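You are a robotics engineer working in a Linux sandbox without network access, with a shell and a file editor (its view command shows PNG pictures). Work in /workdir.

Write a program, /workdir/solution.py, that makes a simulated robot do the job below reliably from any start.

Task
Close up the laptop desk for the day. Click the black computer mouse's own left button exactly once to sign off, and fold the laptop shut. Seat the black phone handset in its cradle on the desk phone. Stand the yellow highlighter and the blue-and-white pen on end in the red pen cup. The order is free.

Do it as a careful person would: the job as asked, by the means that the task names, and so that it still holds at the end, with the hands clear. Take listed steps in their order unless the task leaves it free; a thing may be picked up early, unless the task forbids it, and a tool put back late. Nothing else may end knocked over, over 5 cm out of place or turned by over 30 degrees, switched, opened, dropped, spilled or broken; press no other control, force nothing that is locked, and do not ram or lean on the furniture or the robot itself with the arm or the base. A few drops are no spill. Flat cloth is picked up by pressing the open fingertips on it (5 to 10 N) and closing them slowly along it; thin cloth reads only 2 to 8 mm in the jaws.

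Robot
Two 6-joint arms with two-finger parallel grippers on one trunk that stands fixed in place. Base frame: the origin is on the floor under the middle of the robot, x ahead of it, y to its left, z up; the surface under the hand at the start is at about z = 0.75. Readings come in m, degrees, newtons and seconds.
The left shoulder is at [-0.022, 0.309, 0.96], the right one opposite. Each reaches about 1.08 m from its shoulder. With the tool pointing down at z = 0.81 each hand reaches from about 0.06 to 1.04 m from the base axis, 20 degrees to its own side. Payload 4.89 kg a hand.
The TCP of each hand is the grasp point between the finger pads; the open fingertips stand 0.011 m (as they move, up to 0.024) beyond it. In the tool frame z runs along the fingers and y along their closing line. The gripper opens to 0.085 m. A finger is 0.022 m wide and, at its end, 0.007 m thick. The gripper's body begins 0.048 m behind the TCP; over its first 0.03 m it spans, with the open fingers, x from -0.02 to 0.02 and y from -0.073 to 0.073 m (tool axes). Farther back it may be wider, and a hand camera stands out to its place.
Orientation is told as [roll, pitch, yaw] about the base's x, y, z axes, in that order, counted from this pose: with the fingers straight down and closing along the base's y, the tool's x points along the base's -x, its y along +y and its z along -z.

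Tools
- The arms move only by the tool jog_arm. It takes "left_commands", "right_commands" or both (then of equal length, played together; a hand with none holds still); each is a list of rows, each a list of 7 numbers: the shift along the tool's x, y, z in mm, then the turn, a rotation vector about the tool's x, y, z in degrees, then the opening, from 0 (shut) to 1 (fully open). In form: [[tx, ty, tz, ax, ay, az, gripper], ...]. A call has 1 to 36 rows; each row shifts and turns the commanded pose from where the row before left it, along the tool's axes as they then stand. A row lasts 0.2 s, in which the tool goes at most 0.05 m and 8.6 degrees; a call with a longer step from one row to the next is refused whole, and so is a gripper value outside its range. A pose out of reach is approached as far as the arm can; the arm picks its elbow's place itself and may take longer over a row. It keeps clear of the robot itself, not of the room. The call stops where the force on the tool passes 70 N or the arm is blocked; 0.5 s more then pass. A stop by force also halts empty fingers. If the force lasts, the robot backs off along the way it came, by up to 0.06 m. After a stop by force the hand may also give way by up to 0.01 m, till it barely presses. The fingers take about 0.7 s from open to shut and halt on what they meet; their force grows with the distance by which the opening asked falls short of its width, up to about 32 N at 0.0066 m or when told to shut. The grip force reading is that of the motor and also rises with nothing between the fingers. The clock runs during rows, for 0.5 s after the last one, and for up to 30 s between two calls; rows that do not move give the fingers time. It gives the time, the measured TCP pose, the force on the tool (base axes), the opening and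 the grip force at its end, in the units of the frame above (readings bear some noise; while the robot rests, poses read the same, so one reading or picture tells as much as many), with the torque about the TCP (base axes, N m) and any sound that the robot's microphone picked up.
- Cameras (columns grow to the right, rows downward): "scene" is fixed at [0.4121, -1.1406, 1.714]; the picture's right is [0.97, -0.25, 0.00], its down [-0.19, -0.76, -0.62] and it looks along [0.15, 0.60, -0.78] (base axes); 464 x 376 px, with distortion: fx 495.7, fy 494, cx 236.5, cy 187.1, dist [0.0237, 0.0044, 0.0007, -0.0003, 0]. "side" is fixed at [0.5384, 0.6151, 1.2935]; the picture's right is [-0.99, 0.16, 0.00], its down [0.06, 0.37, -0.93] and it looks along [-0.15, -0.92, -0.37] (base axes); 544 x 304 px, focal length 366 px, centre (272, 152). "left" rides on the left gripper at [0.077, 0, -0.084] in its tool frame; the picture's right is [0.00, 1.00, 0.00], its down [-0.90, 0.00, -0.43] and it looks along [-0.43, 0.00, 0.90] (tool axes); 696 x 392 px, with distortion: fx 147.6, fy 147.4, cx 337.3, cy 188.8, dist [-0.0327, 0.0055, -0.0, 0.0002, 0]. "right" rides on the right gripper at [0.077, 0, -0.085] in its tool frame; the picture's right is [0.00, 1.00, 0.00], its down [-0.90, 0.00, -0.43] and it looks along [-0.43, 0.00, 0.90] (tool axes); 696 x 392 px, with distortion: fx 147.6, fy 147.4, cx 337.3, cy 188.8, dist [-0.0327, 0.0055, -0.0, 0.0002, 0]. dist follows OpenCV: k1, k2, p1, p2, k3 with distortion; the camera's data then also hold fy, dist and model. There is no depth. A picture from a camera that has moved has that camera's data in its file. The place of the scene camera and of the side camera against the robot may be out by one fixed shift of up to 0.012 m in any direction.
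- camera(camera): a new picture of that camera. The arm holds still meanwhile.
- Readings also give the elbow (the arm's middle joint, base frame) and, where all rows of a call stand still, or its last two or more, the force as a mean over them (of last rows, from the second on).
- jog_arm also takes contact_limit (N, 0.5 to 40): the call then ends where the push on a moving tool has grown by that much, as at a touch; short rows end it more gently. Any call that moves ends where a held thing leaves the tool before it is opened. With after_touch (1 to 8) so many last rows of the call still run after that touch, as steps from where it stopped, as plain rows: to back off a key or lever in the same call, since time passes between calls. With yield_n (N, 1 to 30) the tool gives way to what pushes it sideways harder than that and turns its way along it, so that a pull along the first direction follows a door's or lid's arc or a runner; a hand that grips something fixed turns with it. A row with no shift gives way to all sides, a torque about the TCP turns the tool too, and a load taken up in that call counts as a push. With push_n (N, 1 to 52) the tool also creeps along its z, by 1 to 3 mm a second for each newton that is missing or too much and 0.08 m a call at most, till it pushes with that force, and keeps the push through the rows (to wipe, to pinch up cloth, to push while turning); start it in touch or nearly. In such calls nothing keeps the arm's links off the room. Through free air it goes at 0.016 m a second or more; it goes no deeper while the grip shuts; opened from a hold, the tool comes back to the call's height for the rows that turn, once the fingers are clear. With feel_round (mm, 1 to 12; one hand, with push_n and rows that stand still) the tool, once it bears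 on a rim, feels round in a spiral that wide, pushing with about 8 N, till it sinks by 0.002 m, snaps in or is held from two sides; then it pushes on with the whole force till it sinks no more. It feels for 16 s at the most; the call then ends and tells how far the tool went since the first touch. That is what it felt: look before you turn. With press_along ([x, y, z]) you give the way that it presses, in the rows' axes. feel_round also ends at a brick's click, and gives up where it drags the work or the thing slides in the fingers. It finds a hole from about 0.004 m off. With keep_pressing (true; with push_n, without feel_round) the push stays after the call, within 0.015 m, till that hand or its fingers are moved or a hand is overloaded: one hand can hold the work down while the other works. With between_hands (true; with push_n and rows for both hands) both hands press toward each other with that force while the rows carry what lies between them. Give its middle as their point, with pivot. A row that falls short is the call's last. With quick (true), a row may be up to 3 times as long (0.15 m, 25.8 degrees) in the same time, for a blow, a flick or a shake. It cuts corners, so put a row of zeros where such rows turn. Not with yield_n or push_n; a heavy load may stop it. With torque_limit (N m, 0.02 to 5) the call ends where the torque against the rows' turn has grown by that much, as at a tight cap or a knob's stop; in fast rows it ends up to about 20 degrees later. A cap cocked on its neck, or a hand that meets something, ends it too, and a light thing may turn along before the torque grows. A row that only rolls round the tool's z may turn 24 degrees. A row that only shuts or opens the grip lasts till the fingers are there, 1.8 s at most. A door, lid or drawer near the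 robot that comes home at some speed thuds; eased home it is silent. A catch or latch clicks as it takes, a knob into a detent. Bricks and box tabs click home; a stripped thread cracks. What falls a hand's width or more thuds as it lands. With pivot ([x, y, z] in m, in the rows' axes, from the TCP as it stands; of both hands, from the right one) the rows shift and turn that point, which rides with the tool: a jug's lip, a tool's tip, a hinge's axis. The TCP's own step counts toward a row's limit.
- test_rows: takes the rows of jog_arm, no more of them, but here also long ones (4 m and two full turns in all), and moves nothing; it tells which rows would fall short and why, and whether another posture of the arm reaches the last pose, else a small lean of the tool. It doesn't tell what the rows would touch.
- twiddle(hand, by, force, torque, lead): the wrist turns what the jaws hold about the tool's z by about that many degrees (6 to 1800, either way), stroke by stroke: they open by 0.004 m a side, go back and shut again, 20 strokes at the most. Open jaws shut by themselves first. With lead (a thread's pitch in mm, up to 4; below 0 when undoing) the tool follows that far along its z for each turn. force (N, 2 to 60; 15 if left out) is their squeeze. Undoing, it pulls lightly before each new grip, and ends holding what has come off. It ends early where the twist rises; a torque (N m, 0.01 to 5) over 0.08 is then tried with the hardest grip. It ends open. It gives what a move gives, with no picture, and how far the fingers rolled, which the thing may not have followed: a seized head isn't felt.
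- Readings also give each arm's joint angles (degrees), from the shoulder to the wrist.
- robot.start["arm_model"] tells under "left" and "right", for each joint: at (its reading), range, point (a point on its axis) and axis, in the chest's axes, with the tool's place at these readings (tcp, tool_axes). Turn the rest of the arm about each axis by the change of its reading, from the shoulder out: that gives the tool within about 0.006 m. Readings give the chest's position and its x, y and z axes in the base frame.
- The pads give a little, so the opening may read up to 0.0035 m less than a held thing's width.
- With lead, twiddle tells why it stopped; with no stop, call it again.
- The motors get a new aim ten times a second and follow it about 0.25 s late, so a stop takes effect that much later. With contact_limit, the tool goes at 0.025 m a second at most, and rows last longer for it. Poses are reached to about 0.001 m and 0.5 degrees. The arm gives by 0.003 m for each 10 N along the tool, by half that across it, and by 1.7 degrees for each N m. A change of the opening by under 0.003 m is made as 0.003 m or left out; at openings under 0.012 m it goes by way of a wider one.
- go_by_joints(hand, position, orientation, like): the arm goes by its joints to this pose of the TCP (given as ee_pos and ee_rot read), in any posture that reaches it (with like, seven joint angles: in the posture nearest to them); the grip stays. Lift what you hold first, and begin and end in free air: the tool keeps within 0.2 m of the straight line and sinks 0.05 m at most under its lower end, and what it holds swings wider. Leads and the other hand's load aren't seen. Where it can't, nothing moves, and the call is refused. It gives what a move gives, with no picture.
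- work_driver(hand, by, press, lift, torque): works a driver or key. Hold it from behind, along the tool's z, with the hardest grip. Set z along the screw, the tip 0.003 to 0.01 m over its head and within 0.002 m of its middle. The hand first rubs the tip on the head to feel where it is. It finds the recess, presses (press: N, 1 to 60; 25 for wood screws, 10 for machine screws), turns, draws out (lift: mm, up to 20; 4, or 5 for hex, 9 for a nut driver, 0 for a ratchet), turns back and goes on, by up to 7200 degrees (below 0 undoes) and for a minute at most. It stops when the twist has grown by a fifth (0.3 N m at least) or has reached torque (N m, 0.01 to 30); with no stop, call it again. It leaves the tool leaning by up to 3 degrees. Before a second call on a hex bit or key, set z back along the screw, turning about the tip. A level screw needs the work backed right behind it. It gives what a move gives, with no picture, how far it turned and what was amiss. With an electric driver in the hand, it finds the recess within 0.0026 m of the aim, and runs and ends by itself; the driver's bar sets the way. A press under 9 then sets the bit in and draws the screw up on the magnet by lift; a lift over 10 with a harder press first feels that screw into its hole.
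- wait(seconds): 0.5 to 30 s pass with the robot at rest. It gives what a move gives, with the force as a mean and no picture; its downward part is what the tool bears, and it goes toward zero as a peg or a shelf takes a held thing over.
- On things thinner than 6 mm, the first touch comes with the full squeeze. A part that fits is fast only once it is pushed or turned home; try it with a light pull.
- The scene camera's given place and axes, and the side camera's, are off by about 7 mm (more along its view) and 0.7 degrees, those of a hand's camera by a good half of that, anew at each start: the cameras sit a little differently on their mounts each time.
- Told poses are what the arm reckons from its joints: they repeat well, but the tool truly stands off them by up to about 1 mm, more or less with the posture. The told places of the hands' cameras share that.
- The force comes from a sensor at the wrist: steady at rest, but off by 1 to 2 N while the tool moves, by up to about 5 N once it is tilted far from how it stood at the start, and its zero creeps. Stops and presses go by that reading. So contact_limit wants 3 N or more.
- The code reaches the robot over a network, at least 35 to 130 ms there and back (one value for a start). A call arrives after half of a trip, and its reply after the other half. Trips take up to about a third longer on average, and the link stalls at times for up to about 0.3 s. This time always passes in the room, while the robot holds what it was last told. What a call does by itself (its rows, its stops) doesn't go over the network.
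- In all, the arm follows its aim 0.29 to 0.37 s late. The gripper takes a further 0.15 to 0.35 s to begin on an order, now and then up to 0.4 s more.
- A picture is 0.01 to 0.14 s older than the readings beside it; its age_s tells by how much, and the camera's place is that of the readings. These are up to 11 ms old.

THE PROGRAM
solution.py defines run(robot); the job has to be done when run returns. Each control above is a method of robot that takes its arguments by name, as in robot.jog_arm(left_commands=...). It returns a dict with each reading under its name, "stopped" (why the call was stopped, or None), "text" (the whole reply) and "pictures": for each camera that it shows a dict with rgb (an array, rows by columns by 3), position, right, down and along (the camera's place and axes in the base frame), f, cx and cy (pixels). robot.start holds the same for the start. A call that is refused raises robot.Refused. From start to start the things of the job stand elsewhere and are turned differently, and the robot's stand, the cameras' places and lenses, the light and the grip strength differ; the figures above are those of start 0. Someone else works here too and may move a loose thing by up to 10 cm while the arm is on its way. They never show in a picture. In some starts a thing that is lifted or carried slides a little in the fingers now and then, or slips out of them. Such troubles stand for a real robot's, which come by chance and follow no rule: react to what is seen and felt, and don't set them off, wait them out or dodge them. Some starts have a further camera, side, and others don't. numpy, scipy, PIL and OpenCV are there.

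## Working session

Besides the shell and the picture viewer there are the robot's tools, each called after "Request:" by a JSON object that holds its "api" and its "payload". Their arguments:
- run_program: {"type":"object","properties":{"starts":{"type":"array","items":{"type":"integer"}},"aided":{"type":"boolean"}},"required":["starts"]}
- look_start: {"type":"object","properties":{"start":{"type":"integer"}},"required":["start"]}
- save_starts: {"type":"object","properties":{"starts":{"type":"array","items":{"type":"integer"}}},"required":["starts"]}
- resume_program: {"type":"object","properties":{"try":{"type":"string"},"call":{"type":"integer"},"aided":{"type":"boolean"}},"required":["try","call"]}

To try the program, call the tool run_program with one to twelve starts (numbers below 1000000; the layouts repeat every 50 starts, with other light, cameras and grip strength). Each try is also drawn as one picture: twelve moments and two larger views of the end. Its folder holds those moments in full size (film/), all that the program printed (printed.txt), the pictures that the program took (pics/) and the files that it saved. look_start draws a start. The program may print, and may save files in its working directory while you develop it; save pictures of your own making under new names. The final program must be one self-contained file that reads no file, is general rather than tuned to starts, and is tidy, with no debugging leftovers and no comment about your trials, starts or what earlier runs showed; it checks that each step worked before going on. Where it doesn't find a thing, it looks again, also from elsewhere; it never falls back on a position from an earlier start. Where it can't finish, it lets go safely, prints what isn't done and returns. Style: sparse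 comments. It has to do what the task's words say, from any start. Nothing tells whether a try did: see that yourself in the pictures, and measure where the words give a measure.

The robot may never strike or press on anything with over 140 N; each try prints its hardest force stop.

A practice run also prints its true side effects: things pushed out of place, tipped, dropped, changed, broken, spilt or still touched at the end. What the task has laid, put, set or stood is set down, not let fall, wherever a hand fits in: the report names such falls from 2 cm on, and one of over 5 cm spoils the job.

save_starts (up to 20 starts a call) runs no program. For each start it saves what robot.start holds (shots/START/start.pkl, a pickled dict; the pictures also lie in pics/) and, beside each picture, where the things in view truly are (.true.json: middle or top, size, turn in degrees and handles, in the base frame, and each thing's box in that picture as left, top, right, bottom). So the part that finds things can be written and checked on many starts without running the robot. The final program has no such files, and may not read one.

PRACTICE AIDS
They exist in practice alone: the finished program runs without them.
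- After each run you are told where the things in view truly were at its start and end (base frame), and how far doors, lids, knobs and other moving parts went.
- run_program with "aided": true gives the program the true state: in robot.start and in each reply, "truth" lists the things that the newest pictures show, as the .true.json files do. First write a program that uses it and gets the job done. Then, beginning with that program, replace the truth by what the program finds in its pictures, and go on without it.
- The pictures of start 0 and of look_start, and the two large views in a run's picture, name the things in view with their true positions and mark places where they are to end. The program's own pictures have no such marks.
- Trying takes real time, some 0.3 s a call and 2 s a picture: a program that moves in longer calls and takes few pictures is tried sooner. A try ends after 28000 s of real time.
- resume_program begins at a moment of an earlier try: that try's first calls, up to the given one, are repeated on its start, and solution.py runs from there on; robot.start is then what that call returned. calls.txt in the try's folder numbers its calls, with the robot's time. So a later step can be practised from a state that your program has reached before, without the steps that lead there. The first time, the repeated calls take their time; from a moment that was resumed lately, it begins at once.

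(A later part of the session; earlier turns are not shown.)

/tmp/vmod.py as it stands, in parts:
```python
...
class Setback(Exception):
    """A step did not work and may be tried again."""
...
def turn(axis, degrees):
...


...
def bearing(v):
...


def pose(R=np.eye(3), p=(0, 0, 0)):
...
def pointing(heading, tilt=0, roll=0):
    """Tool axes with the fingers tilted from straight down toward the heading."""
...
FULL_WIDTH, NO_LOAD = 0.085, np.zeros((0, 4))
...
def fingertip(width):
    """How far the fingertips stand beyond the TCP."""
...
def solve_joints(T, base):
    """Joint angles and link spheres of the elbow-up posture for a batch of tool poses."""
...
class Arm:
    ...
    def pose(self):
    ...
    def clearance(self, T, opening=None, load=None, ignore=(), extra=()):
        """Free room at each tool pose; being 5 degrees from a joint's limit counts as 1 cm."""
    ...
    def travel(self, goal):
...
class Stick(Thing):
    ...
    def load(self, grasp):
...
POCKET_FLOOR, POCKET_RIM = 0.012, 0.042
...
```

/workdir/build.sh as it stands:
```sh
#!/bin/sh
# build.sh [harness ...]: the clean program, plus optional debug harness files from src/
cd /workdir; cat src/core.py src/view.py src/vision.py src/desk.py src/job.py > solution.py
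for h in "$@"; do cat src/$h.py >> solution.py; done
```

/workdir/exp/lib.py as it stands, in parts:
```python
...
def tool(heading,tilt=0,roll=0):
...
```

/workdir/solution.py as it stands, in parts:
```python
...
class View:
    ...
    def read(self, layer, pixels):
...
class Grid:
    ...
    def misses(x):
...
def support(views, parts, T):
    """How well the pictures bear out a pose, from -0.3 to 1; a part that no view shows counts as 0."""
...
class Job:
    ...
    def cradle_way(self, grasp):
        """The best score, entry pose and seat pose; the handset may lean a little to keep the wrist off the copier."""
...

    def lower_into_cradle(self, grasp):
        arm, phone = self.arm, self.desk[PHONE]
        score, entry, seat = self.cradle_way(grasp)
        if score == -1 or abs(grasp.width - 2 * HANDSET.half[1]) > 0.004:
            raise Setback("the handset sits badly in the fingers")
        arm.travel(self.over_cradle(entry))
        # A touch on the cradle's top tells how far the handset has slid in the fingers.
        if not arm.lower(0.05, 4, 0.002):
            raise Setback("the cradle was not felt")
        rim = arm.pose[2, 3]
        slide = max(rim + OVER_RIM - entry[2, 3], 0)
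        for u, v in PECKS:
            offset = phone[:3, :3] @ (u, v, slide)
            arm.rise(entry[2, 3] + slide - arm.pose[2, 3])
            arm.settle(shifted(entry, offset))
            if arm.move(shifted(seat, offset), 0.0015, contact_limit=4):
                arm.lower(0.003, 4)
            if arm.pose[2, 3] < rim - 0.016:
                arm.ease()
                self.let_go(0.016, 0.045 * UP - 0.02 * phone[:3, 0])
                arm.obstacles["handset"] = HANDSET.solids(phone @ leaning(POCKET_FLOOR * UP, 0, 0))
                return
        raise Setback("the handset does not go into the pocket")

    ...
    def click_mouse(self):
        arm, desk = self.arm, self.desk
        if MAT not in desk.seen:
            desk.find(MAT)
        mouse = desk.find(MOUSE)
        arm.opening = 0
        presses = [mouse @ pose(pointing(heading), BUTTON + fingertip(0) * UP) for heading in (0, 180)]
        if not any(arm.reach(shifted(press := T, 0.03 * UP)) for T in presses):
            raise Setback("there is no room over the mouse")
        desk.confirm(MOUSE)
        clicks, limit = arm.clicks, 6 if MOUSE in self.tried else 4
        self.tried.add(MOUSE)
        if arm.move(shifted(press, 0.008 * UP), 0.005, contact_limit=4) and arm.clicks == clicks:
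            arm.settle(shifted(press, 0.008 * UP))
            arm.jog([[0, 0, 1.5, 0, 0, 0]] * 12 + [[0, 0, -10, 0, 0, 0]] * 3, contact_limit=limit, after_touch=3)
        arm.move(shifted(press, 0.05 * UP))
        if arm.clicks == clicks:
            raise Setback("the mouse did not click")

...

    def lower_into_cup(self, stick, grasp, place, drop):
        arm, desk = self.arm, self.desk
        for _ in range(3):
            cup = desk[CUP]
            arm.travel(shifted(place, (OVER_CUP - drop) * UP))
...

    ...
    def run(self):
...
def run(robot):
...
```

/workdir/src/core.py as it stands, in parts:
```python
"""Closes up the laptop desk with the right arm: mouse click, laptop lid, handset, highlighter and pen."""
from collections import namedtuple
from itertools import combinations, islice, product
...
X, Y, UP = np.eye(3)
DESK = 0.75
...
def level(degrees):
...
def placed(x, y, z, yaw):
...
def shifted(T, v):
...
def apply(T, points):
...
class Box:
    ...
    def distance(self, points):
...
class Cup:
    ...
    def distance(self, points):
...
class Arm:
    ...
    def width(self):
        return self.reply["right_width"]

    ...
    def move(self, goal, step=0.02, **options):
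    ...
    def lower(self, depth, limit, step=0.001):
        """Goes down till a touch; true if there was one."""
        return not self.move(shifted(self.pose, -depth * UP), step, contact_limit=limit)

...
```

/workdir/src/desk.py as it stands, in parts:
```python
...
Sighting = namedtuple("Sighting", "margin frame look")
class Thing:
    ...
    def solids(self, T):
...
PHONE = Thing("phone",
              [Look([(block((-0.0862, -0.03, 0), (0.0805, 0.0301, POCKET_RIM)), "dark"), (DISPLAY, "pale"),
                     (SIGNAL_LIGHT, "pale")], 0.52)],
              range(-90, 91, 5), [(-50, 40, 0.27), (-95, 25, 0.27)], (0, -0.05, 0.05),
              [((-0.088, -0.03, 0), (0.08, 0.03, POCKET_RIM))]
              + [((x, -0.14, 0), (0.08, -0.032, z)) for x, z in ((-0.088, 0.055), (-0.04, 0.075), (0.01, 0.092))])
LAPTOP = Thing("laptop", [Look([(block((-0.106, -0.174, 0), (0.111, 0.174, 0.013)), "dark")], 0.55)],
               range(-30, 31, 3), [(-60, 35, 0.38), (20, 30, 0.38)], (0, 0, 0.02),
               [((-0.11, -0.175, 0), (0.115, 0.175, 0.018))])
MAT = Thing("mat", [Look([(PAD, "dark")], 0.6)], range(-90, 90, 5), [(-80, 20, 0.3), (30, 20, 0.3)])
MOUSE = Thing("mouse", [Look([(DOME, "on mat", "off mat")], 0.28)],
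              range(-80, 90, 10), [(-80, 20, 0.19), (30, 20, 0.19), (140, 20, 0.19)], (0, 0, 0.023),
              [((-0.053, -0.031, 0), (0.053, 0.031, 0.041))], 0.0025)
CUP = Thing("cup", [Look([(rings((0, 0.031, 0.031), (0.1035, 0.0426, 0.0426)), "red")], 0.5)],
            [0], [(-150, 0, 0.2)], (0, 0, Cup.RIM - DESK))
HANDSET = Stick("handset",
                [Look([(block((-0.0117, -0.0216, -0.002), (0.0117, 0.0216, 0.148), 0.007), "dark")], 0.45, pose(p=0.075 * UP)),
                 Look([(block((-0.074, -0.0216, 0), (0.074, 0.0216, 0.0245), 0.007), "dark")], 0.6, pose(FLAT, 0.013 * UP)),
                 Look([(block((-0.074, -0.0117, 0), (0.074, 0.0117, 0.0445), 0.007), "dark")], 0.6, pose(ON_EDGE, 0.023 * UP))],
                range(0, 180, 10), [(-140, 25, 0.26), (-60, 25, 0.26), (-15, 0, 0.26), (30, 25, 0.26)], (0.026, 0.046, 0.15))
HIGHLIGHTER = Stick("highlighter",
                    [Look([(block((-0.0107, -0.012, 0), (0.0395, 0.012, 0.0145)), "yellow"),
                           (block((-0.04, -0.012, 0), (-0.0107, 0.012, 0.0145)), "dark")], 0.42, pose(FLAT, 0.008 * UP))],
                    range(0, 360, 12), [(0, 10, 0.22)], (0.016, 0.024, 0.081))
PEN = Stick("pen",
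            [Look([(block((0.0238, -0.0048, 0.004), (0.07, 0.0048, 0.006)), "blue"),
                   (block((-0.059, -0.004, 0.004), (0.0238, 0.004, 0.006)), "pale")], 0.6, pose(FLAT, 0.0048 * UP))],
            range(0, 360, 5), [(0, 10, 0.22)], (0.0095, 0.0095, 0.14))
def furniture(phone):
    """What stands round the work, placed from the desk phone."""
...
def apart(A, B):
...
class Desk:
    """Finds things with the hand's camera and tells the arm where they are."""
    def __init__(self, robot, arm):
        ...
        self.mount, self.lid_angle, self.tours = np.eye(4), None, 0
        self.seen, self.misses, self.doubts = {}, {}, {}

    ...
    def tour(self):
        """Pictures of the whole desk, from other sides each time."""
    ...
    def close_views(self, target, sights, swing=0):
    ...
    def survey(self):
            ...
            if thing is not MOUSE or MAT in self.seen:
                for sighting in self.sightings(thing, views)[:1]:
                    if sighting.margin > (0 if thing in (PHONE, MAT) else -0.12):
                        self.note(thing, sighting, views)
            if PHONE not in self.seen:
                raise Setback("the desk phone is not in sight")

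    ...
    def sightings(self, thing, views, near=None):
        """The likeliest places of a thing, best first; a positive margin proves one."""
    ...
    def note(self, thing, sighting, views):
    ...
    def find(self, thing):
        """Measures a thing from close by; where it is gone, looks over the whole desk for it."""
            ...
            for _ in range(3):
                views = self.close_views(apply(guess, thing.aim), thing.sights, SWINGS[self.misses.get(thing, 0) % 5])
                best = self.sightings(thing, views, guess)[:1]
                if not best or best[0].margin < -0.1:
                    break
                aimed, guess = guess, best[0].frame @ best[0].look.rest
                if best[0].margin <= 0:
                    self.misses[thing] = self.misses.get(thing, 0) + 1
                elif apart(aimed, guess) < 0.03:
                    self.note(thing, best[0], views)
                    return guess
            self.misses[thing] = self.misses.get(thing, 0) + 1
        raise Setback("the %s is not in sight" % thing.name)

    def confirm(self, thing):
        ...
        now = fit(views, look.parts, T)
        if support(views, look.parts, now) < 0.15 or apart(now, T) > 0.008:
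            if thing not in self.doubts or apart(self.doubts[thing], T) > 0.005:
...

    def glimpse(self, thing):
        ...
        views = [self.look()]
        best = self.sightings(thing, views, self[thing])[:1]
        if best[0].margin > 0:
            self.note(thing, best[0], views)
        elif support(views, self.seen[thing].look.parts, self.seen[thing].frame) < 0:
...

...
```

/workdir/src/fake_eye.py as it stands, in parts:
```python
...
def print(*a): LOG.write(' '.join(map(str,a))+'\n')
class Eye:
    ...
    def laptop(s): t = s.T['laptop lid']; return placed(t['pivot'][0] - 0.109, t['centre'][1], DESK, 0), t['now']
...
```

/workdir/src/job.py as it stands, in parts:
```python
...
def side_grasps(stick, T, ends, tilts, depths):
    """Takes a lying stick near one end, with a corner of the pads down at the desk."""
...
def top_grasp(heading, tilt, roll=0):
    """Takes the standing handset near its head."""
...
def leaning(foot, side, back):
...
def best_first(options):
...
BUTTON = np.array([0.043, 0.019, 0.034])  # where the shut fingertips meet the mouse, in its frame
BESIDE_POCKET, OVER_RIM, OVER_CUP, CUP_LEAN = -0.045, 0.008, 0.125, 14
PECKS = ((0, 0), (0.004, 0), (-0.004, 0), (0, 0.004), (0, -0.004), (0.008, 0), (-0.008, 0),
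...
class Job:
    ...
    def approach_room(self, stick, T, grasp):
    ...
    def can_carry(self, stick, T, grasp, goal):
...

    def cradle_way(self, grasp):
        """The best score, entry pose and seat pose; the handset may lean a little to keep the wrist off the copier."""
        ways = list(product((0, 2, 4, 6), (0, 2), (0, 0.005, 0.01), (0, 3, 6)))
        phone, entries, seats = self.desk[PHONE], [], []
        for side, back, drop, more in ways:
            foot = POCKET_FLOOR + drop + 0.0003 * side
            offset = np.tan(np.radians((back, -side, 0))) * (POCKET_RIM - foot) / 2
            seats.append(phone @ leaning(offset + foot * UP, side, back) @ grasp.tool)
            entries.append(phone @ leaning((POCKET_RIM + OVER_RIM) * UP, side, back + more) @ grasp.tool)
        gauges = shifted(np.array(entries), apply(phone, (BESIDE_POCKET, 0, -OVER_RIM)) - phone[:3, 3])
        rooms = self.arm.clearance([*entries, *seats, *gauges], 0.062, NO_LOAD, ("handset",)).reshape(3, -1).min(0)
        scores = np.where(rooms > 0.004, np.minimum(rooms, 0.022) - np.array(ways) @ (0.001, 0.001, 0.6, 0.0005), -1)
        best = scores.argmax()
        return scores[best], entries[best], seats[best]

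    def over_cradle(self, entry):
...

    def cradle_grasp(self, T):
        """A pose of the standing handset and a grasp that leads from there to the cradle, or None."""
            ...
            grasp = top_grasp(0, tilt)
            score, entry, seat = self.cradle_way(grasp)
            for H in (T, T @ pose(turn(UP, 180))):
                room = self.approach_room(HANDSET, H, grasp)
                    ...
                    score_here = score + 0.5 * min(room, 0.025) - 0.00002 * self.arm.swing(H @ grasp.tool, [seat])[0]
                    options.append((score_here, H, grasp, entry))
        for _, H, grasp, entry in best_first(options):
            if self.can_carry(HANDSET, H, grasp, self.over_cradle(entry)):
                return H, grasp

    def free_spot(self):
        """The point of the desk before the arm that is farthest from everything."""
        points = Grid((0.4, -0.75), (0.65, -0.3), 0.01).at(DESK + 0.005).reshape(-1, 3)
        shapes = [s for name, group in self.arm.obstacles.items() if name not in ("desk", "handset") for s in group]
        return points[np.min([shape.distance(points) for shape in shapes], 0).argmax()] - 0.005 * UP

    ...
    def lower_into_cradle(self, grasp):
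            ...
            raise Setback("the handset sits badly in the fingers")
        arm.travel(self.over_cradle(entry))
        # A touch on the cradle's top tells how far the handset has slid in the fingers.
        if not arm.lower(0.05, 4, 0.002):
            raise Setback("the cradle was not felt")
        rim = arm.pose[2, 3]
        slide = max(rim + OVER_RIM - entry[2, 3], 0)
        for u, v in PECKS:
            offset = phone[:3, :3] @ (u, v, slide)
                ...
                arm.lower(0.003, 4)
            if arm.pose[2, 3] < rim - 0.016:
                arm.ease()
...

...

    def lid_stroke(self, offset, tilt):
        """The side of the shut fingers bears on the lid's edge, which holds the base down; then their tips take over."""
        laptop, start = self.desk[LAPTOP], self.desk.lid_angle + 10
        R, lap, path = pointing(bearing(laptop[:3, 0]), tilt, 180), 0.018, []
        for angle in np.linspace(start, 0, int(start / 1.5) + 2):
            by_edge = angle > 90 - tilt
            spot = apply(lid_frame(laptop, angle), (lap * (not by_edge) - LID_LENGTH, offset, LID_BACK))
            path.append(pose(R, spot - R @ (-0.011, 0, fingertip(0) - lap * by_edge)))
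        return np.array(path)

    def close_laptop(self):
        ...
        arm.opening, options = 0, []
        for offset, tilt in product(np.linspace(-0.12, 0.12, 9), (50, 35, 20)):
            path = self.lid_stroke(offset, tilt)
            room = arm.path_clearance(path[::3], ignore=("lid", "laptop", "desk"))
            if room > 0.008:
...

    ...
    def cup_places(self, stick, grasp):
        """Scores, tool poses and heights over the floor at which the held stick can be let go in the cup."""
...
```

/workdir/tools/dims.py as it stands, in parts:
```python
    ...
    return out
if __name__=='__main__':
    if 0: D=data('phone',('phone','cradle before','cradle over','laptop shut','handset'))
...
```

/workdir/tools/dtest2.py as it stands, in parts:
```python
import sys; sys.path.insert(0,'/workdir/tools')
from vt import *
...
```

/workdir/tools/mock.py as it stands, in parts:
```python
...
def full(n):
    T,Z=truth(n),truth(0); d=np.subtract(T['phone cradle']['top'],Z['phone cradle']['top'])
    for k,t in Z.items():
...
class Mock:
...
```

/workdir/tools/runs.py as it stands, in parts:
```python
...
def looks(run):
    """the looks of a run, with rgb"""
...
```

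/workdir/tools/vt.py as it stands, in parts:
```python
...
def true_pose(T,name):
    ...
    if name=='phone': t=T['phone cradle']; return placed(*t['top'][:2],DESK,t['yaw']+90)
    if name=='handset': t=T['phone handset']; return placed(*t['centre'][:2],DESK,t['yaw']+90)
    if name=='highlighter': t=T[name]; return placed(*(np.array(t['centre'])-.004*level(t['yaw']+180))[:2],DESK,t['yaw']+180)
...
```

```bash
cd /workdir && python3 - <<'E'
s=open('src/desk.py').read()
s=s.replace('''"on mat", "off mat")], 0.28)]''','''"on mat", "off mat")], 0.2)]''')
s=s.replace('''                best = self.sightings(thing, views, guess)[:1]
                if not best or best[0].margin < -0.1:
                    break
                aimed, guess = guess, best[0].frame @ best[0].look.rest
                if best[0].margin <= 0:
                    self.misses[thing] = self.misses.get(thing, 0) + 1
                elif apart(aimed, guess) < 0.03:
                    self.note(thing, best[0], views)
                    return guess
            self.misses[thing] = self.misses.get(thing, 0) + 1
''','''                best, *others = self.sightings(thing, views, guess)
                proven = best.margin > max([0] + [other.margin + 0.08 for other in others])
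                aimed, guess = guess, best.frame @ best.look.rest
                if proven and apart(aimed, guess) < 0.03:
                    self.note(thing, best, views)
                    return guess
                self.misses[thing] += not proven
                if best.margin < -0.1:
                    break
''')
s=s.replace('SWINGS[self.misses.get(thing, 0) % 5]','SWINGS[self.misses[thing] % 5]')
s=s.replace('self.seen, self.misses, self.doubts = {}, {}, {}','self.seen, self.misses, self.doubts = {}, Counter(), {}')
s=s.replace('support(views, look.parts, now) < 0.15','support(views, look.parts, now) < 0.35')
s=s.replace('''        best = self.sightings(thing, views, self[thing])[:1]
        if best[0].margin > 0:
            self.note(thing, best[0], views)''','''        best = self.sightings(thing, views, self[thing])[0]
        if best.margin > 0:
            self.note(thing, best, views)''')
s=s.replace('''                for sighting in self.sightings(thing, views)[:1]:
                    if sighting.margin > (0 if thing in (PHONE, MAT) else -0.12):
                        self.note(thing, sighting, views)
''','''                best = self.sightings(thing, views)[0]
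                if best.margin > (0 if thing in (PHONE, MAT) else -0.12):
                    self.note(thing, best, views)
''')
open('src/desk.py','w').write(s)
c=open('src/core.py').read().replace('import namedtuple','import Counter, namedtuple'); open('src/core.py','w').write(c)
E
cat > tools/mockrun.py <<'E'
"""plans the whole job kinematically with the true places: mockrun.py N.. (N>=100: random cup/handset)"""
import sys,os,time; sys.path.insert(0,'/workdir/tools'); sys.path.insert(0,'/workdir'); os.chdir('/workdir')
from mock import *; import solution as S
from solution import *
def true_frames(n):
    T=full(n%40); F={}
    t=T['phone cradle']; F[PHONE]=placed(*t['top'][:2],DESK,t['yaw']+90); d=np.r_[F[PHONE][:2,3]-(.839,-.854),0]
    for th,(x,y,a) in {LAPTOP:(.784,-.56,0),MAT:(.38,-.56,0),MOUSE:(.39,-.6,30),HIGHLIGHTER:None or (0,0,0),PEN:(0,0,0)}.items(): F[th]=placed(x+d[0],y+d[1],DESK,a)
    t=T['highlighter']; F[HIGHLIGHTER]=placed(*(np.array(t['centre'])-.004*level(t['yaw']+180))[:2],DESK,t['yaw']+180)
    t=T['pen']; F[PEN]=placed(*t['centre'][:2],DESK,t['yaw']-90)
    t=T['phone handset']; F[HANDSET]=placed(*t['centre'][:2],DESK,t['yaw']+90); F[CUP]=placed(*T['pen cup']['centre'][:2],DESK,0)
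    look={k:k.looks[0] for k in F}
    if n>=100:
        rng=np.random.default_rng(n); mode=n//100
        def ok(th,Tn,lk):
            obs=furniture(F[PHONE])+[s for k in F if k is not th for s in k.solids(F[k]@look[k].rest)]
            P=apply(Tn,np.vstack([p[0] for p in lk.parts]))
            if th is not CUP: P=np.vstack([P,(P+P.mean(0))/2,[P.mean(0)]])
            return min(s.distance(P).min() for s in obs)>.012 and P[:,0].min()>.24+d[0]
        def shake(th,r,lk=None,spin=180):
            for _ in range(500):
                Tn=shifted(F[th]@placed(0,0,0,rng.uniform(-spin,spin)),r*np.sqrt(rng.uniform(.1,1))*level(rng.uniform(0,360)))
                if ok(th,Tn,lk or look[th]): F[th]=Tn; look[th]=lk or look[th]; return
        if mode==1: shake(HANDSET,.04); shake(CUP,.04)
        if mode==2: shake(HANDSET,.1); shake(CUP,.1); shake(HIGHLIGHTER,.1,spin=30); shake(PEN,.1,spin=30); shake(MOUSE,.1,spin=30)
        if mode==3: shake(HANDSET,.1,HANDSET.looks[1+(n%4==0)]); shake(HIGHLIGHTER,.05); shake(PEN,.05)
    return F,look
def run_one(n):
    m=Mock(n%40); m.Refused=KeyboardInterrupt; F,look=true_frames(n); log=[]; state={'lid':75,'cup':set(),'cradle':False}
    J=Job(m); D=J.desk; A=J.arm
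    D.look=lambda:None; S.find_mount=lambda v:np.eye(4); D.confirm=lambda t:None; D.glimpse=lambda t:D[t]
    D.sightings=lambda th,views,near=None:[Sighting(.3,F[th],look[th])]
    S.support=lambda v,p,T:-abs(np.degrees(np.arctan2(T[0,2],T[2,2]))-state['lid'])
    def survey():
        D.tour()
        for th in (PHONE,LAPTOP,MAT,MOUSE,CUP,HANDSET,HIGHLIGHTER,PEN): D.note(th,D.sightings(th,0)[0],0)
    D.survey=survey
    def in_cup(st): D.find(CUP); return st in state['cup']
    D.in_cup=in_cup
    def in_cradle(): D.close_views(apply(F[PHONE],(0,0,.09)),[(-20,50,.27)]); return state['cradle']
    D.in_cradle=in_cradle
    def expect(st,fr): F[st]=fr@placed(0,0,0,n*37); look[st]=st.looks[0]; log.append('RESTAND'); Desk.expect(D,st,fr)
    D.expect=expect
    def lower(depth,limit,step=.001):
        A.move(shifted(A.pose,-{.05:.038,.012:.0065,.03:.02,.015:.015,.017:.015}.get(depth,0)*UP)); return True
    A.lower=lower
    def grip(o):
        A.opening=min(o,.085); A.jog([[0]*6])
        if o==0: A.reply['right_width']=m.r['right_width']=A.load_width
    A.grip=grip
    j=m.jog_arm
    def jog(**k):
        w=m.r['right_width']; r=j(**k)
        if k.get('after_touch'): r=dict(r,heard='click')
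        if k.get('contact_limit')==40: state['lid']=0
        if J.held and len(A.load): r['right_width']=m.r['right_width']=w
        return r
    m.jog_arm=jog
    def wrap(name,after):
        f=getattr(J,name)
        def g(*a): r=f(*a); after(r,*a); return r
        setattr(J,name,g)
    wrap('lower_into_cradle',lambda r,g:(state.update(cradle=True),log.append('hs tilt %.0f sc %.3f'%(np.degrees(np.arccos(-g.tool[2,2])),J.cradle_way(g)[0]))))
    wrap('lower_into_cup',lambda r,st,g,p,d:(state['cup'].add(st),log.append('%s t%.0f e%d d%.0f'%(st.name[:3],np.degrees(np.arcsin(abs(g.tool[2,2]))),g.end,d*1000))))
    S.print=lambda *a:log.append(' '.join(map(str,a))); S.ATTEMPTS=1
    t=time.time(); J.run(); print(n,'rows',m.rows,'cpu %.0f'%(time.time()-t),'|',' | '.join(log),flush=True)
    return F
if __name__=='__main__':
    for a in sys.argv[1:]:
        for n in (range(int(a.split('-')[0]),int(a.split('-')[1])+1) if '-' in a else [int(a)]): run_one(n)
E
./build.sh; export OMP_NUM_THREADS=1; (python3 tools/mockrun.py 0-19 > v/a.txt 2>&1 &) ; python3 tools/mockrun.py 20-39 > v/b.txt 2>&1; sleep 20; cat v/a.txt v/b.txt
```

```text
0 rows 743 cpu 15 | hs tilt 4 sc 0.018 | hig t60 e1 d0 | pen t50 e1 d6 | All done.
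1 rows 610 cpu 17 | hs tilt 16 sc 0.003 | Setback: there is no room to fold the lid | hig t60 e1 d0 | pen t30 e1 d6 | Not done: shut the laptop
2 rows 617 cpu 21 | hs tilt 0 sc 0.018 | Setback: there is no room to fold the lid | hig t60 e1 d0 | pen t50 e1 d6 | Not done: shut the laptop
3 rows 622 cpu 19 | hs tilt 0 sc 0.018 | Setback: there is no room to fold the lid | hig t60 e1 d0 | pen t50 e1 d6 | Not done: shut the laptop
4 rows 628 cpu 21 | hs tilt 0 sc 0.018 | Setback: there is no room to fold the lid | hig t60 e1 d0 | pen t50 e1 d6 | Not done: shut the laptop
5 rows 636 cpu 17 | hs tilt 0 sc 0.018 | Setback: there is no room to fold the lid | hig t60 e1 d0 | pen t50 e1 d6 | Not done: shut the laptop
6 rows 738 cpu 19 | hs tilt 4 sc 0.018 | hig t60 e1 d0 | pen t50 e1 d6 | All done.
7 rows 626 cpu 21 | hs tilt 16 sc 0.003 | Setback: there is no room to fold the lid | hig t60 e1 d0 | pen t50 e1 d6 | Not done: shut the laptop
8 rows 632 cpu 22 | hs tilt 16 sc 0.003 | Setback: there is no room to fold the lid | hig t60 e1 d0 | pen t50 e1 d6 | Not done: shut the laptop
9 rows 609 cpu 19 | hs tilt 0 sc 0.018 | Setback: there is no room to fold the lid | hig t60 e1 d0 | pen t50 e1 d6 | Not done: shut the laptop
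10 rows 681 cpu 18 | hs tilt 4 sc 0.018 | hig t60 e1 d0 | Setback: no grasp leads the pen to the cup | Not done: stand the pen in the cup
11 rows 759 cpu 16 | hs tilt 4 sc 0.018 | hig t60 e1 d0 | pen t50 e1 d6 | All done.
12 rows 637 cpu 13 | hs tilt 16 sc 0.003 | Setback: there is no room to fold the lid | hig t60 e1 d0 | pen t50 e1 d6 | Not done: shut the laptop
/workdir/tools/mockrun.py:63: RuntimeWarning: invalid value encountered in arccos
  wrap('lower_into_cradle',lambda r,g:(state.update(cradle=True),log.append('hs tilt %.0f sc %.3f'%(np.degrees(np.arccos(-g.tool[2,2])),J.cradle_way(g)[0]))))
13 rows 614 cpu 18 | hs tilt nan sc 0.018 | Setback: there is no room to fold the lid | hig t60 e1 d0 | pen t50 e1 d6 | Not done: shut the laptop
14 rows 620 cpu 22 | hs tilt 4 sc 0.018 | Setback: there is no room to fold the lid | hig t60 e1 d0 | pen t50 e1 d6 | Not done: shut the laptop
15 rows 616 cpu 18 | hs tilt 0 sc 0.018 | Setback: there is no room to fold the lid | hig t60 e1 d0 | pen t50 e1 d6 | Not done: shut the laptop
16 rows 717 cpu 25 | RESTAND | hs tilt 0 sc 0.018 | Setback: there is no room to fold the lid | hig t60 e1 d0 | pen t30 e1 d6 | Not done: shut the laptop
17 rows 625 cpu 17 | hs tilt 16 sc 0.003 | Setback: there is no room to fold the lid | hig t60 e1 d0 | pen t50 e1 d6 | Not done: shut the laptop
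18 rows 735 cpu 15 | hs tilt 4 sc 0.018 | hig t60 e1 d0 | pen t50 e1 d6 | All done.
19 rows 751 cpu 15 | hs tilt 4 sc 0.018 | hig t60 e1 d0 | pen t50 e1 d6 | All done.
20 rows 601 cpu 14 | hs tilt 16 sc 0.003 | Setback: there is no room to fold the lid | hig t60 e1 d0 | pen t50 e1 d6 | Not done: shut the laptop
21 rows 743 cpu 21 | hs tilt 4 sc 0.018 | hig t60 e1 d0 | pen t50 e1 d6 | All done.
22 rows 616 cpu 19 | hs tilt 16 sc 0.003 | Setback: there is no room to fold the lid | hig t60 e1 d0 | pen t50 e1 d6 | Not done: shut the laptop
23 rows 619 cpu 19 | hs tilt 16 sc 0.003 | Setback: there is no room to fold the lid | hig t60 e1 d0 | pen t50 e1 d6 | Not done: shut the laptop
/workdir/tools/mockrun.py:63: RuntimeWarning: invalid value encountered in arccos
  wrap('lower_into_cradle',lambda r,g:(state.update(cradle=True),log.append('hs tilt %.0f sc %.3f'%(np.degrees(np.arccos(-g.tool[2,2])),J.cradle_way(g)[0]))))
24 rows 636 cpu 20 | hs tilt nan sc 0.018 | Setback: there is no room to fold the lid | hig t60 e1 d0 | pen t50 e1 d6 | Not done: shut the laptop
25 rows 626 cpu 19 | hs tilt 16 sc 0.003 | Setback: there is no room to fold the lid | hig t60 e1 d0 | pen t50 e1 d6 | Not done: shut the laptop
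26 rows 641 cpu 20 | hs tilt 0 sc 0.018 | Setback: there is no room to fold the lid | hig t60 e1 d0 | pen t50 e1 d6 | Not done: shut the laptop
27 rows 619 cpu 23 | hs tilt 0 sc 0.018 | Setback: there is no room to fold the lid | hig t60 e1 d0 | pen t50 e1 d6 | Not done: shut the laptop
28 rows 606 cpu 21 | hs tilt 0 sc 0.018 | Setback: there is no room to fold the lid | hig t60 e1 d0 | pen t50 e1 d6 | Not done: shut the laptop
29 rows 637 cpu 20 | hs tilt 0 sc 0.018 | Setback: there is no room to fold the lid | hig t60 e1 d0 | pen t50 e1 d6 | Not done: shut the laptop
30 rows 597 cpu 19 | hs tilt 4 sc 0.018 | Setback: there is no room to fold the lid | hig t60 e1 d0 | pen t50 e1 d6 | Not done: shut the laptop
31 rows 750 cpu 17 | hs tilt 4 sc 0.018 | hig t60 e1 d0 | pen t50 e1 d6 | All done.
32 rows 740 cpu 16 | hs tilt 4 sc 0.018 | hig t60 e1 d0 | pen t40 e1 d6 | All done.
33 rows 636 cpu 18 | hs tilt 0 sc 0.018 | Setback: there is no room to fold the lid | hig t60 e1 d0 | pen t50 e1 d6 | Not done: shut the laptop
34 rows 610 cpu 19 | hs tilt 0 sc 0.018 | Setback: there is no room to fold the lid | hig t60 e1 d0 | pen t50 e1 d6 | Not done: shut the laptop
35 rows 736 cpu 17 | hs tilt 4 sc 0.018 | hig t60 e1 d0 | pen t50 e1 d6 | All done.
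36 rows 751 cpu 20 | RESTAND | RESTAND | RESTAND | Setback: no grasp leads to the cradle | Setback: there is no room to fold the lid | hig t60 e1 d0 | pen t50 e1 d6 | Not done: seat the handset, shut the laptop
37 rows 618 cpu 17 | hs tilt 16 sc 0.003 | Setback: there is no room to fold the lid | hig t60 e1 d0 | pen t50 e1 d6 | Not done: shut the laptop
38 rows 741 cpu 15 | hs tilt 4 sc 0.018 | hig t60 e1 d0 | pen t50 e1 d6 | All done.
39 rows 608 cpu 19 | hs tilt 16 sc 0.003 | Setback: there is no room to fold the lid | hig t60 e1 d0 | pen t50 e1 d6 | Not done: shut the laptop
```

```bash
cd /workdir && cat > exp/e36.py <<'E'
import sys; sys.path.insert(0,'/workdir/tools')
from mockrun import *
np.set_printoptions(precision=3,suppress=True,linewidth=200)
n=int(sys.argv[1]); m=Mock(n); F,look=true_frames(n); J=Job(m); D=J.desk; A=J.arm
S.support=lambda v,p,T:-abs(np.degrees(np.arctan2(T[0,2],T[2,2]))-75)
for th in F: D.note(th,Sighting(0,F[th],look[th]),0)
print(A.base,F[PHONE][:2,3])
for tilt in range(0,75,5):
    g=top_grasp(0,tilt); ways=list(product((0,2,4,6,8,10),(0,2,4),(0,.005,.01),(0,-3,3,-6,6)))
    P=np.array([F[PHONE]@pose(turn(UP,tw))@leaning(np.tan(np.radians((b,-s,0)))*(POCKET_RIM-POCKET_FLOOR-d)/2+(POCKET_FLOOR+d+.0003*s)*UP,s,b)@g.tool for s,b,d,tw in ways])
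    r=A.clearance(P,.062,NO_LOAD,('handset',)); k=r.argmax(); q,L,_=solve_joints(P,A.base)
    ok=[i for i,w in enumerate(ways) if w[0]<=6 and w[1]<=2 and abs(w[3])<=3]; k2=ok[r[ok].argmax()]
    print(tilt,ways[k],r[k].round(4),q[k].round(0),'| mild',ways[k2],r[k2].round(4),q[k2].round(0),apply(np.linalg.inv(F[PHONE]),L[k2,17])+(0,0,.75))
E
python3 exp/e36.py 36; python3 exp/e36.py 1
```

```text
[ 0.06 -0.42  0.96] [ 0.939 -0.853]
0 (0, 0, 0, 0) -0.016 [-34.  78.   0.  78.  90.  16.] | mild (0, 0, 0, 0) -0.016 [-34.  78.   0.  78.  90.  16.] [-0.054 -0.176  1.141]
5 (0, 0, 0, 0) -0.016 [-34.  79.   0.  83.  91.  16.] | mild (0, 0, 0, 0) -0.016 [-34.  79.   0.  83.  91.  16.] [-0.074 -0.176  1.131]
10 (0, 0, 0, 0) -0.016 [-33.  79.   0.  89.  93.  16.] | mild (0, 0, 0, 0) -0.016 [-33.  79.   0.  89.  93.  16.] [-0.093 -0.176  1.12 ]
15 (6, 4, 0, 6) -0.0003 [-31.  77.   8. 102. 100.  11.] | mild (0, 2, 0, 3) -0.0024 [-33.  77.   7. 100.  94.  13.] [-0.123 -0.179  1.101]
20 (10, 4, 0.01, 6) 0.0147 [-29.  72.  18. 112. 105.  10.] | mild (6, 2, 0.005, 3) 0.0078 [-30.  74.  13. 107. 102.  13.] [-0.135 -0.145  1.094]
25 (10, 2, 0.01, 0) 0.0131 [-28.  74.  15. 112. 108.  16.] | mild (6, 0, 0.01, 0) 0.0116 [-30.  74.  15. 111. 104.  16.] [-0.139 -0.14   1.09 ]
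30 (10, 0, 0.01, -3) 0.0097 [-28.  74.  16. 115. 110.  18.] | mild (6, 0, 0.01, -3) -0.0028 [-29.  70.  25. 121. 106.  18.] [-0.151 -0.134  1.074]
35 (10, 0, 0.01, -6) 0.0026 [-27.  72.  23. 123. 114.  20.] | mild (6, 0, 0.01, -3) -0.0188 [-29.  67.  33. 131. 108.  17.] [-0.164 -0.133  1.055]
40 (10, 0, 0.01, -6) -0.0049 [-27.  70.  31. 134. 115.  18.] | mild (6, 0, 0.01, -3) -0.0281 [-28.  66.  39. 141. 110.  16.] [-0.176 -0.132  1.034]
45 (8, 4, 0.01, -6) -0.0092 [-26.  66.  44. 153. 117.  15.] | mild (6, 2, 0.01, -3) -0.0278 [-28.  65.  46. 153. 112.  14.] [-0.193 -0.13   1.004]
50 (8, 4, 0.005, -6) -0.0054 [-26.  67.  46. 162. 118.  13.] | mild (6, 2, 0.01, -3) -0.0218 [-28.  65.  48. 162. 113.  12.] [-0.2   -0.129  0.982]
55 (8, 4, 0.01, -6) -0.0038 [-26.  68.  47. 170. 120.  10.] | mild (6, 2, 0.01, -3) -0.0167 [-27.  66.  50. 170. 115.  10.] [-0.205 -0.127  0.958]
60 (8, 2, 0.01, -6) -0.0027 [-26.  70.  46. 174. 120.   9.] | mild (6, 2, 0.01, -3) -0.0131 [-27.  68.  50. 177. 115.   8.] [-0.208 -0.126  0.935]
65 (8, 0, 0.01, -6) -0.0024 [-26.  71.  45. 177. 120.   7.] | mild (0, 2, 0.01, 3) -0.0091 [-30.  67.  57. 190. 105.   7.] [-0.217 -0.171  0.909]
70 (8, 0, 0, -6) -0.0034 [-26.  74.  44. 185. 121.   4.] | mild (0, 2, 0.01, 3) -0.0099 [-30.  69.  56. 196. 106.   5.] [-0.216 -0.168  0.885]
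[ 0.06 -0.42  0.96] [ 0.889 -0.854]
0 (0, 0, 0, 0) -0.016 [-36.  78.   0.  78.  90.  14.] | mild (0, 0, 0, 0) -0.016 [-36.  78.   0.  78.  90.  14.] [-0.059 -0.174  1.141]
5 (4, 4, 0.01, 6) 0.0173 [-34.  70.  17.  94.  95.   9.] | mild (0, 2, 0.01, 3) 0.0018 [-35.  72.  10.  90.  91.  11.] [-0.092 -0.176  1.137]
10 (8, 4, 0.01, 6) 0.0265 [-32.  66.  26. 104. 101.  10.] | mild (6, 2, 0.005, 3) 0.0206 [-33.  69.  19.  99.  99.  13.] [-0.106 -0.141  1.122]
15 (10, 2, 0.005, 6) 0.0263 [-31.  65.  29. 109. 103.  10.] | mild (6, 0, 0.01, 0) 0.0221 [-32.  68.  22. 103. 100.  16.] [-0.111 -0.139  1.12 ]
20 (10, 0, 0.01, 6) 0.0264 [-31.  64.  33. 114. 104.   9.] | mild (6, 0, 0.01, -3) 0.0205 [-32.  64.  32. 113. 102.  18.] [-0.125 -0.135  1.107]
25 (10, 0, 0.01, 0) 0.0187 [-30.  63.  37. 121. 107.  14.] | mild (6, 0, 0.01, -3) 0.0134 [-31.  61.  40. 123. 104.  18.] [-0.141 -0.134  1.091]
30 (10, 0, 0.01, -6) 0.0103 [-29.  62.  40. 126. 111.  20.] | mild (6, 0, 0.01, -3) -0.003 [-31.  59.  46. 132. 106.  17.] [-0.156 -0.133  1.073]
35 (10, 0, 0.01, -6) 0.0026 [-29.  61.  45. 135. 113.  18.] | mild (6, 0, 0.01, -3) -0.0186 [-31.  58.  51. 141. 107.  16.] [-0.169 -0.132  1.054]
40 (10, 0, 0.01, -6) -0.0049 [-28.  60.  50. 144. 115.  16.] | mild (6, 0, 0.01, -3) -0.028 [-30.  58.  55. 149. 109.  14.] [-0.18  -0.131  1.034]
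45 (8, 4, 0, -6) -0.0078 [-28.  60.  59. 163. 116.  14.] | mild (6, 2, 0.01, -3) -0.0242 [-30.  58.  60. 161. 111.  12.] [-0.197 -0.13   1.004]
50 (8, 4, 0, -6) -0.0039 [-28.  61.  61. 171. 117.  11.] | mild (6, 2, 0.01, -3) -0.0178 [-29.  58.  62. 170. 112.  11.] [-0.204 -0.128  0.981]
55 (8, 2, 0, -6) -0.0033 [-28.  62.  61. 175. 118.  10.] | mild (6, 2, 0.01, -3) -0.0127 [-29.  60.  64. 177. 113.   9.] [-0.21  -0.127  0.958]
60 (8, 2, 0.01, -6) -0.0027 [-28.  63.  61. 182. 119.   8.] | mild (6, 2, 0.01, -3) -0.0093 [-29.  61.  64. 185. 114.   7.] [-0.213 -0.126  0.934]
65 (2, 4, 0.01, 6) 0.0009 [-32.  61.  71. 201. 101.   2.] | mild (0, 2, 0.01, 3) -0.0036 [-32.  61.  70. 197. 104.   6.] [-0.222 -0.171  0.909]
70 (6, 4, 0.01, 6) -0.002 [-31.  64.  69. 207. 104.  -2.] | mild (0, 2, 0.01, 3) -0.0044 [-32.  64.  69. 204. 104.   5.] [-0.222 -0.169  0.885]
```

```bash
cd /workdir && cat > exp/e36.py <<'E'
import sys; sys.path.insert(0,'/workdir/tools')
from mockrun import *
np.set_printoptions(precision=3,suppress=True,linewidth=200)
n=int(sys.argv[1]); m=Mock(n); F,look=true_frames(n); J=Job(m); D=J.desk; A=J.arm
S.support=lambda v,p,T:-abs(np.degrees(np.arctan2(T[0,2],T[2,2]))-75)
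for th in F: D.note(th,Sighting(0,F[th],look[th]),0)
print(J.free_spot())
for tilt in range(0,33,4):
    g=top_grasp(0,tilt); sc,e,s=J.cradle_way(g); ga=shifted(e,apply(F[PHONE],(BESIDE_POCKET,0,-OVER_RIM))-F[PHONE][:3,3])
    P=np.array([J.over_cradle(e),ga,e,s]); H=np.linalg.inv(F[PHONE])@s@np.linalg.inv(g.tool)
    print(tilt,round(sc,4),A.clearance(P,.062,NO_LOAD,('handset',)),A.clearance(P[:1],.046,HANDSET.load(g.tool),('handset',)),solve_joints(P,A.base)[0][:,2],'side,back',np.degrees(H[[1,0],2]),'drop',H[2,3]-.087)
E
python3 exp/e36.py 36; python3 exp/e36.py 1;  python3 exp/e36.py 0
```

```text
[ 0.64 -0.69  0.75]
0 -1.0 [-0.016 -0.016 -0.016 -0.016] [-0.016] [0. 0. 0. 0.] side,back [0. 0.] drop -4.163336342344337e-17
4 -1.0 [-0.016 -0.016 -0.016 -0.016] [-0.016] [0. 0. 0. 0.] side,back [ 0. -0.] drop -2.7755575615628914e-17
8 -1.0 [-0.016 -0.016 -0.016 -0.016] [-0.016] [0. 0. 0. 0.] side,back [0. 0.] drop -2.7755575615628914e-17
12 -1.0 [-0.003  0.017 -0.016 -0.016] [-0.003] [ 6.469 18.745  0.     0.   ] side,back [ 0. -0.] drop -8.326672684688674e-17
16 -1.0 [ 0.029  0.007 -0.016 -0.016] [0.013] [23.618 29.309  0.     0.   ] side,back [-0.  0.] drop 0.0
20 -1.0 [ 0.027 -0.003 -0.013 -0.022] [0.013] [32.548 36.741  1.376 15.204] side,back [-0. -0.] drop 0.0
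24 -1.0 [ 0.021 -0.011 -0.007 -0.022] [0.013] [39.276 42.659 21.627 26.131] side,back [ 0. -0.] drop -5.551115123125783e-17
28 -1.0 [ 0.013 -0.011 -0.016 -0.021] [0.013] [44.756 47.583 30.144 33.274] side,back [0. 0.] drop -6.938893903907228e-17
32 -1.0 [ 0.008 -0.002 -0.02  -0.027] [0.008] [49.357 51.754 36.336 38.725] side,back [ 0. -0.] drop -5.551115123125783e-17
[ 0.59 -0.69  0.75]
0 -1.0 [-0.016  0.009 -0.016 -0.016] [-0.016] [ 0.    12.593  0.     0.   ] side,back [0. 0.] drop -4.163336342344337e-17
4 -1.0 [ 0.022  0.03  -0.016 -0.016] [0.013] [19.218 26.676  0.     0.   ] side,back [ 0. -0.] drop -2.7755575615628914e-17
8 -0.0011 [0.025 0.015 0.006 0.007] [0.014] [33.901 38.544 10.94  18.677] side,back [ 1.998 -2.   ] drop 0.005508651884743421
12 0.0017 [0.019 0.008 0.028 0.008] [0.014] [38.856 42.856 21.832 27.038] side,back [ 3.994 -2.   ] drop 0.0009717270895263641
16 0.0029 [0.02  0.009 0.026 0.017] [0.015] [38.266 42.207 20.773 26.369] side,back [5.989 0.   ] drop 0.001389142152620454
20 -0.0056 [0.019 0.004 0.02  0.005] [0.014] [46.53  49.741 33.271 35.974] side,back [ 3.997 -0.   ] drop 0.01101730376948687
24 -1.0 [ 0.023 -0.008 -0.006 -0.02 ] [0.013] [54.99  57.647 43.899 46.459] side,back [ 0. -0.] drop -5.551115123125783e-17
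28 -1.0 [ 0.016 -0.006 -0.015 -0.02 ] [0.013] [59.192 61.53  48.84  50.981] side,back [0. 0.] drop -6.938893903907228e-17
32 -1.0 [ 0.013  0.002 -0.019 -0.027] [0.013] [62.895 64.946 53.045 54.836] side,back [ 0. -0.] drop -5.551115123125783e-17
[ 0.54 -0.69  0.75]
0 0.015 [0.029 0.024 0.026 0.022] [0.014] [38.218 42.778 20.896 26.289] side,back [ 1.998 -2.   ] drop 0.0055086518847434485
4 0.018 [0.03  0.024 0.025 0.023] [0.014] [37.987 42.501 20.545 26.901] side,back [3.997 0.   ] drop 0.001017303769486791
8 0.0135 [0.027 0.02  0.04  0.017] [0.014] [44.823 48.674 31.276 35.712] side,back [3.997 0.   ] drop 0.001017303769486777
12 0.0078 [0.023 0.014 0.03  0.022] [0.015] [48.973 52.433 36.924 40.669] side,back [5.989 0.   ] drop 0.0013891421526205094
16 0.0029 [0.02  0.009 0.028 0.018] [0.015] [54.323 57.389 43.601 46.72 ] side,back [5.989 0.   ] drop 0.001389142152620454
20 0.0001 [0.019 0.004 0.021 0.004] [0.014] [60.539 63.241 50.876 53.456] side,back [ 3.997 -0.   ] drop 0.0010173037694868603
24 -1.0 [ 0.025 -0.004 -0.005 -0.018] [0.013] [67.323 69.692 58.439 60.541] side,back [ 0. -0.] drop -5.551115123125783e-17
28 -1.0 [ 0.019  0.    -0.014 -0.018] [0.013] [70.945 73.074 62.387 64.213] side,back [0. 0.] drop -6.938893903907228e-17
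32 -1.0 [ 0.018  0.002 -0.017 -0.028] [0.013] [74.203 76.102 65.87  67.439] side,back [ 0. -0.] drop -5.551115123125783e-17
```

```bash
cd /workdir && python3 - <<'E'
s=open('src/job.py').read()
i=s.index('    def cradle_way('); j=s.index('    def cradle_grasp(')
s=s[:i]+'''    def cradle_way(self, grasp):
        """A score and the tool's poses beside, over and in the pocket. A lean keeps the wrist off the copier."""
        ways = list(product((0, 2, 4, 6), (0, 2), (0, 0.005, 0.01), (0, 2, 4)))
        stops = []
        for side, back, drop, more in ways:
            foot = POCKET_FLOOR + drop + 0.0003 * side
            offset = np.tan(np.radians((back, -side, 0))) * (POCKET_RIM - foot) / 2
            stops.append([leaning((BESIDE_POCKET, 0, POCKET_RIM + 0.0003 * side), side, 0),
                          leaning((0, 0, POCKET_RIM + OVER_RIM), side, back + more), leaning(offset + foot * UP, side, back)])
        stops = self.desk[PHONE] @ np.array(stops) @ grasp.tool
        rooms = self.arm.clearance(stops.reshape(-1, 4, 4), 0.062, NO_LOAD, ("handset",)).reshape(-1, 3).min(1)
        scores = np.where(rooms > 0.004, np.minimum(rooms, 0.022) - np.array(ways) @ (0.001, 0.001, 0.6, 0.0005), -1)
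        return scores.max(), stops[scores.argmax()]

'''+s[j:]
s=s.replace('''            score, entry, seat = self.cradle_way(grasp)
            for H''','''            score, (beside, _, seat) = self.cradle_way(grasp)
            for H''')
s=s.replace('''                    options.append((score_here, H, grasp, entry))
        for _, H, grasp, entry in best_first(options):
            if self.can_carry(HANDSET, H, grasp, self.over_cradle(entry)):''','''                    options.append((score_here, H, grasp, beside))
        for _, H, grasp, beside in best_first(options):
            if self.can_carry(HANDSET, H, grasp, beside @ pose(p=-0.035 * UP)):''')
s=s.replace('''        score, entry, seat = self.cradle_way(grasp)
        if score''','''        score, (beside, entry, seat) = self.cradle_way(grasp)
        if score''')
s=s.replace('''        arm.travel(self.over_cradle(entry))
        # A touch on the cradle's top tells how far the handset has slid in the fingers.
        if not arm.lower(0.05, 4, 0.002):
            raise Setback("the cradle was not felt")
        rim = arm.pose[2, 3]
        slide = max(rim + OVER_RIM - entry[2, 3], 0)
''','''        arm.travel(beside @ pose(p=-0.035 * UP))
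        # A touch on the cradle's top tells how far the handset has slid in the fingers.
        if arm.move(beside, 0.003, contact_limit=4) and not arm.lower(0.01, 4):
            raise Setback("the cradle was not felt")
        slide = max(arm.pose[2, 3] - beside[2, 3], 0)
''')
s=s.replace('''            if arm.pose[2, 3] < rim - 0.016:''','''            if arm.pose[2, 3] < entry[2, 3] + slide - OVER_RIM - 0.014:''')
s=s.replace('BESIDE_POCKET, OVER_RIM, OVER_CUP, CUP_LEAN = -0.045,','BESIDE_POCKET, OVER_RIM, OVER_CUP, CUP_LEAN = -0.03,')
s=s.replace('''        return points[np.min([shape.distance(points) for shape in shapes], 0).argmax()] - 0.005 * UP''','''        rooms = [np.minimum(shape.distance(points), shape.distance(points + 0.22 * UP) - 0.12) for shape in shapes]
        return points[np.min(rooms, 0).argmax()] - 0.005 * UP''')
s=s.replace('''"""The point of the desk before the arm that is farthest from everything."""''','''"""The point of the desk before the arm that has most room round it, and room for the hand above it."""''')
s=s.replace('def lid_stroke(self, offset, tilt):','def lid_stroke(self, offset, tilt, roll):')
s=s.replace('''pointing(bearing(laptop[:3, 0]), tilt, 180), 0.018, []
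''','''pointing(bearing(laptop[:3, 0]), tilt, roll), 0.018, []
        underside = -0.011 * np.sign(R[2, 0])
''')
s=s.replace('R @ (-0.011, 0, fingertip(0) - lap * by_edge)','R @ (underside, 0, fingertip(0) - lap * by_edge)')
s=s.replace('''        for offset, tilt in product(np.linspace(-0.12, 0.12, 9), (50, 35, 20)):
            path = self.lid_stroke(offset, tilt)
''','''        for offset, tilt, roll in product(np.linspace(-0.12, 0.12, 9), (50, 40, 25), (0, 180)):
            path = self.lid_stroke(offset, tilt, roll)
''')
s=s.replace('''ignore=("lid", "laptop", "desk"))''','''ignore=("lid", "laptop"))''')
open('src/job.py','w').write(s)
m=open('tools/mockrun.py').read()
m=m.replace("{.05:.038,","{")
m=m.replace("np.degrees(np.arccos(-g.tool[2,2]))","np.degrees(np.arccos(min(1,-g.tool[2,2])))")
m=m.replace("        if k.get('contact_limit')==40: state['lid']=0\n","        if k.get('contact_limit')==40 and state['lid']: state['lid']=0; log.append('lid y%.2f t%.0f x%.0f'%(A.pose[1,3]-F[LAPTOP][1,3],np.degrees(np.arccos(-A.pose[2,2])),np.sign(A.pose[2,0])))\n")
open('tools/mockrun.py','w').write(m)
E
./build.sh; export OMP_NUM_THREADS=1; (python3 tools/mockrun.py 0 1 2 > v/a.txt 2>&1 &) ; python3 tools/mockrun.py 36 16 10 > v/b.txt 2>&1; sleep 3; cat v/a.txt v/b.txt
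```

```text
0 rows 725 cpu 7 | hs tilt 4 sc 0.018 | lid y0.00 t50 x-1 | hig t60 e1 d0 | pen t50 e1 d6 | All done.
1 rows 714 cpu 7 | hs tilt 16 sc 0.011 | lid y0.00 t50 x-1 | hig t60 e1 d0 | pen t30 e1 d6 | All done.
2 rows 721 cpu 7 | hs tilt 0 sc 0.018 | lid y0.00 t50 x-1 | hig t60 e1 d0 | pen t50 e1 d6 | All done.
36 rows 714 cpu 9 | hs tilt 24 sc -0.002 | lid y0.00 t50 x-1 | hig t60 e1 d0 | pen t50 e1 d6 | All done.
16 rows 731 cpu 11 | hs tilt 24 sc 0.001 | lid y0.00 t50 x-1 | hig t60 e1 d0 | pen t30 e1 d6 | All done.
10 rows 667 cpu 7 | hs tilt 4 sc 0.018 | lid y0.00 t50 x-1 | hig t60 e1 d0 | Setback: no grasp leads the pen to the cup | Not done: stand the pen in the cup
```

```bash
cd /workdir && cat > exp/e10.py <<'E'
import sys; sys.path.insert(0,'/workdir/tools')
from mockrun import *
import mockrun
np.set_printoptions(precision=3,suppress=True,linewidth=200)
f=Job.cup_grasp
def g(J,stick,T):
    A=J.arm
    if stick is PEN:
        print('holds',[(bearing(T_[:3,2]),T_[:3,3]) for _,T_ in J.cup_holds])
        for gr in side_grasps(stick,T,(1,-1),(50,40,30,20,10),(.024,)):
            room=J.approach_room(stick,T,gr); pl=list(J.cup_places(stick,gr))
            print(gr.end,round(np.degrees(np.arcsin(abs(gr.tool[2,2])))),round(room,3),solve_joints((T@gr.tool)[None],A.base)[0].round(),[(round(bearing(p[:3,2])),d,J.can_carry(stick,T,gr,shifted(p,(OVER_CUP-d)*UP))) for s,p,d in pl])
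    return f(J,stick,T)
Job.cup_grasp=g
run_one(int(sys.argv[1]))
E
python3 exp/e10.py 10
```

```text
holds [(np.float64(-135.00000000000003), array([-0.011, -0.011,  0.048]))]
1 50 0.035 [[ 52.  44.  88.  89. 118. -27.]] []
1 40 0.038 [[ 50.  39.  96. 102. 114. -33.]] []
1 30 0.042 [[ 48.  34. 104. 114. 110. -38.]] []
1 20 0.045 [[ 45.  29. 111. 126. 104. -43.]] []
1 10 0.048 [[ 41.  26. 118. 137.  97. -48.]] []
-1 50 0.014 [[ -3.  30. 153. 179.  40.  85.]] []
-1 40 0.018 [[  3.  24. 151. 178.  50.  94.]] []
-1 30 0.025 [[ 10.  20. 148. 173.  61. 102.]] []
-1 20 0.033 [[ 17.  18. 143. 167.  71. 108.]] []
-1 10 0.043 [[ 24.  17. 138. 160.  81. 114.]] []
10 rows 667 cpu 10 | hs tilt 4 sc 0.018 | lid y0.00 t50 x-1 | hig t60 e1 d0 | Setback: no grasp leads the pen to the cup | Not done: stand the pen in the cup
```

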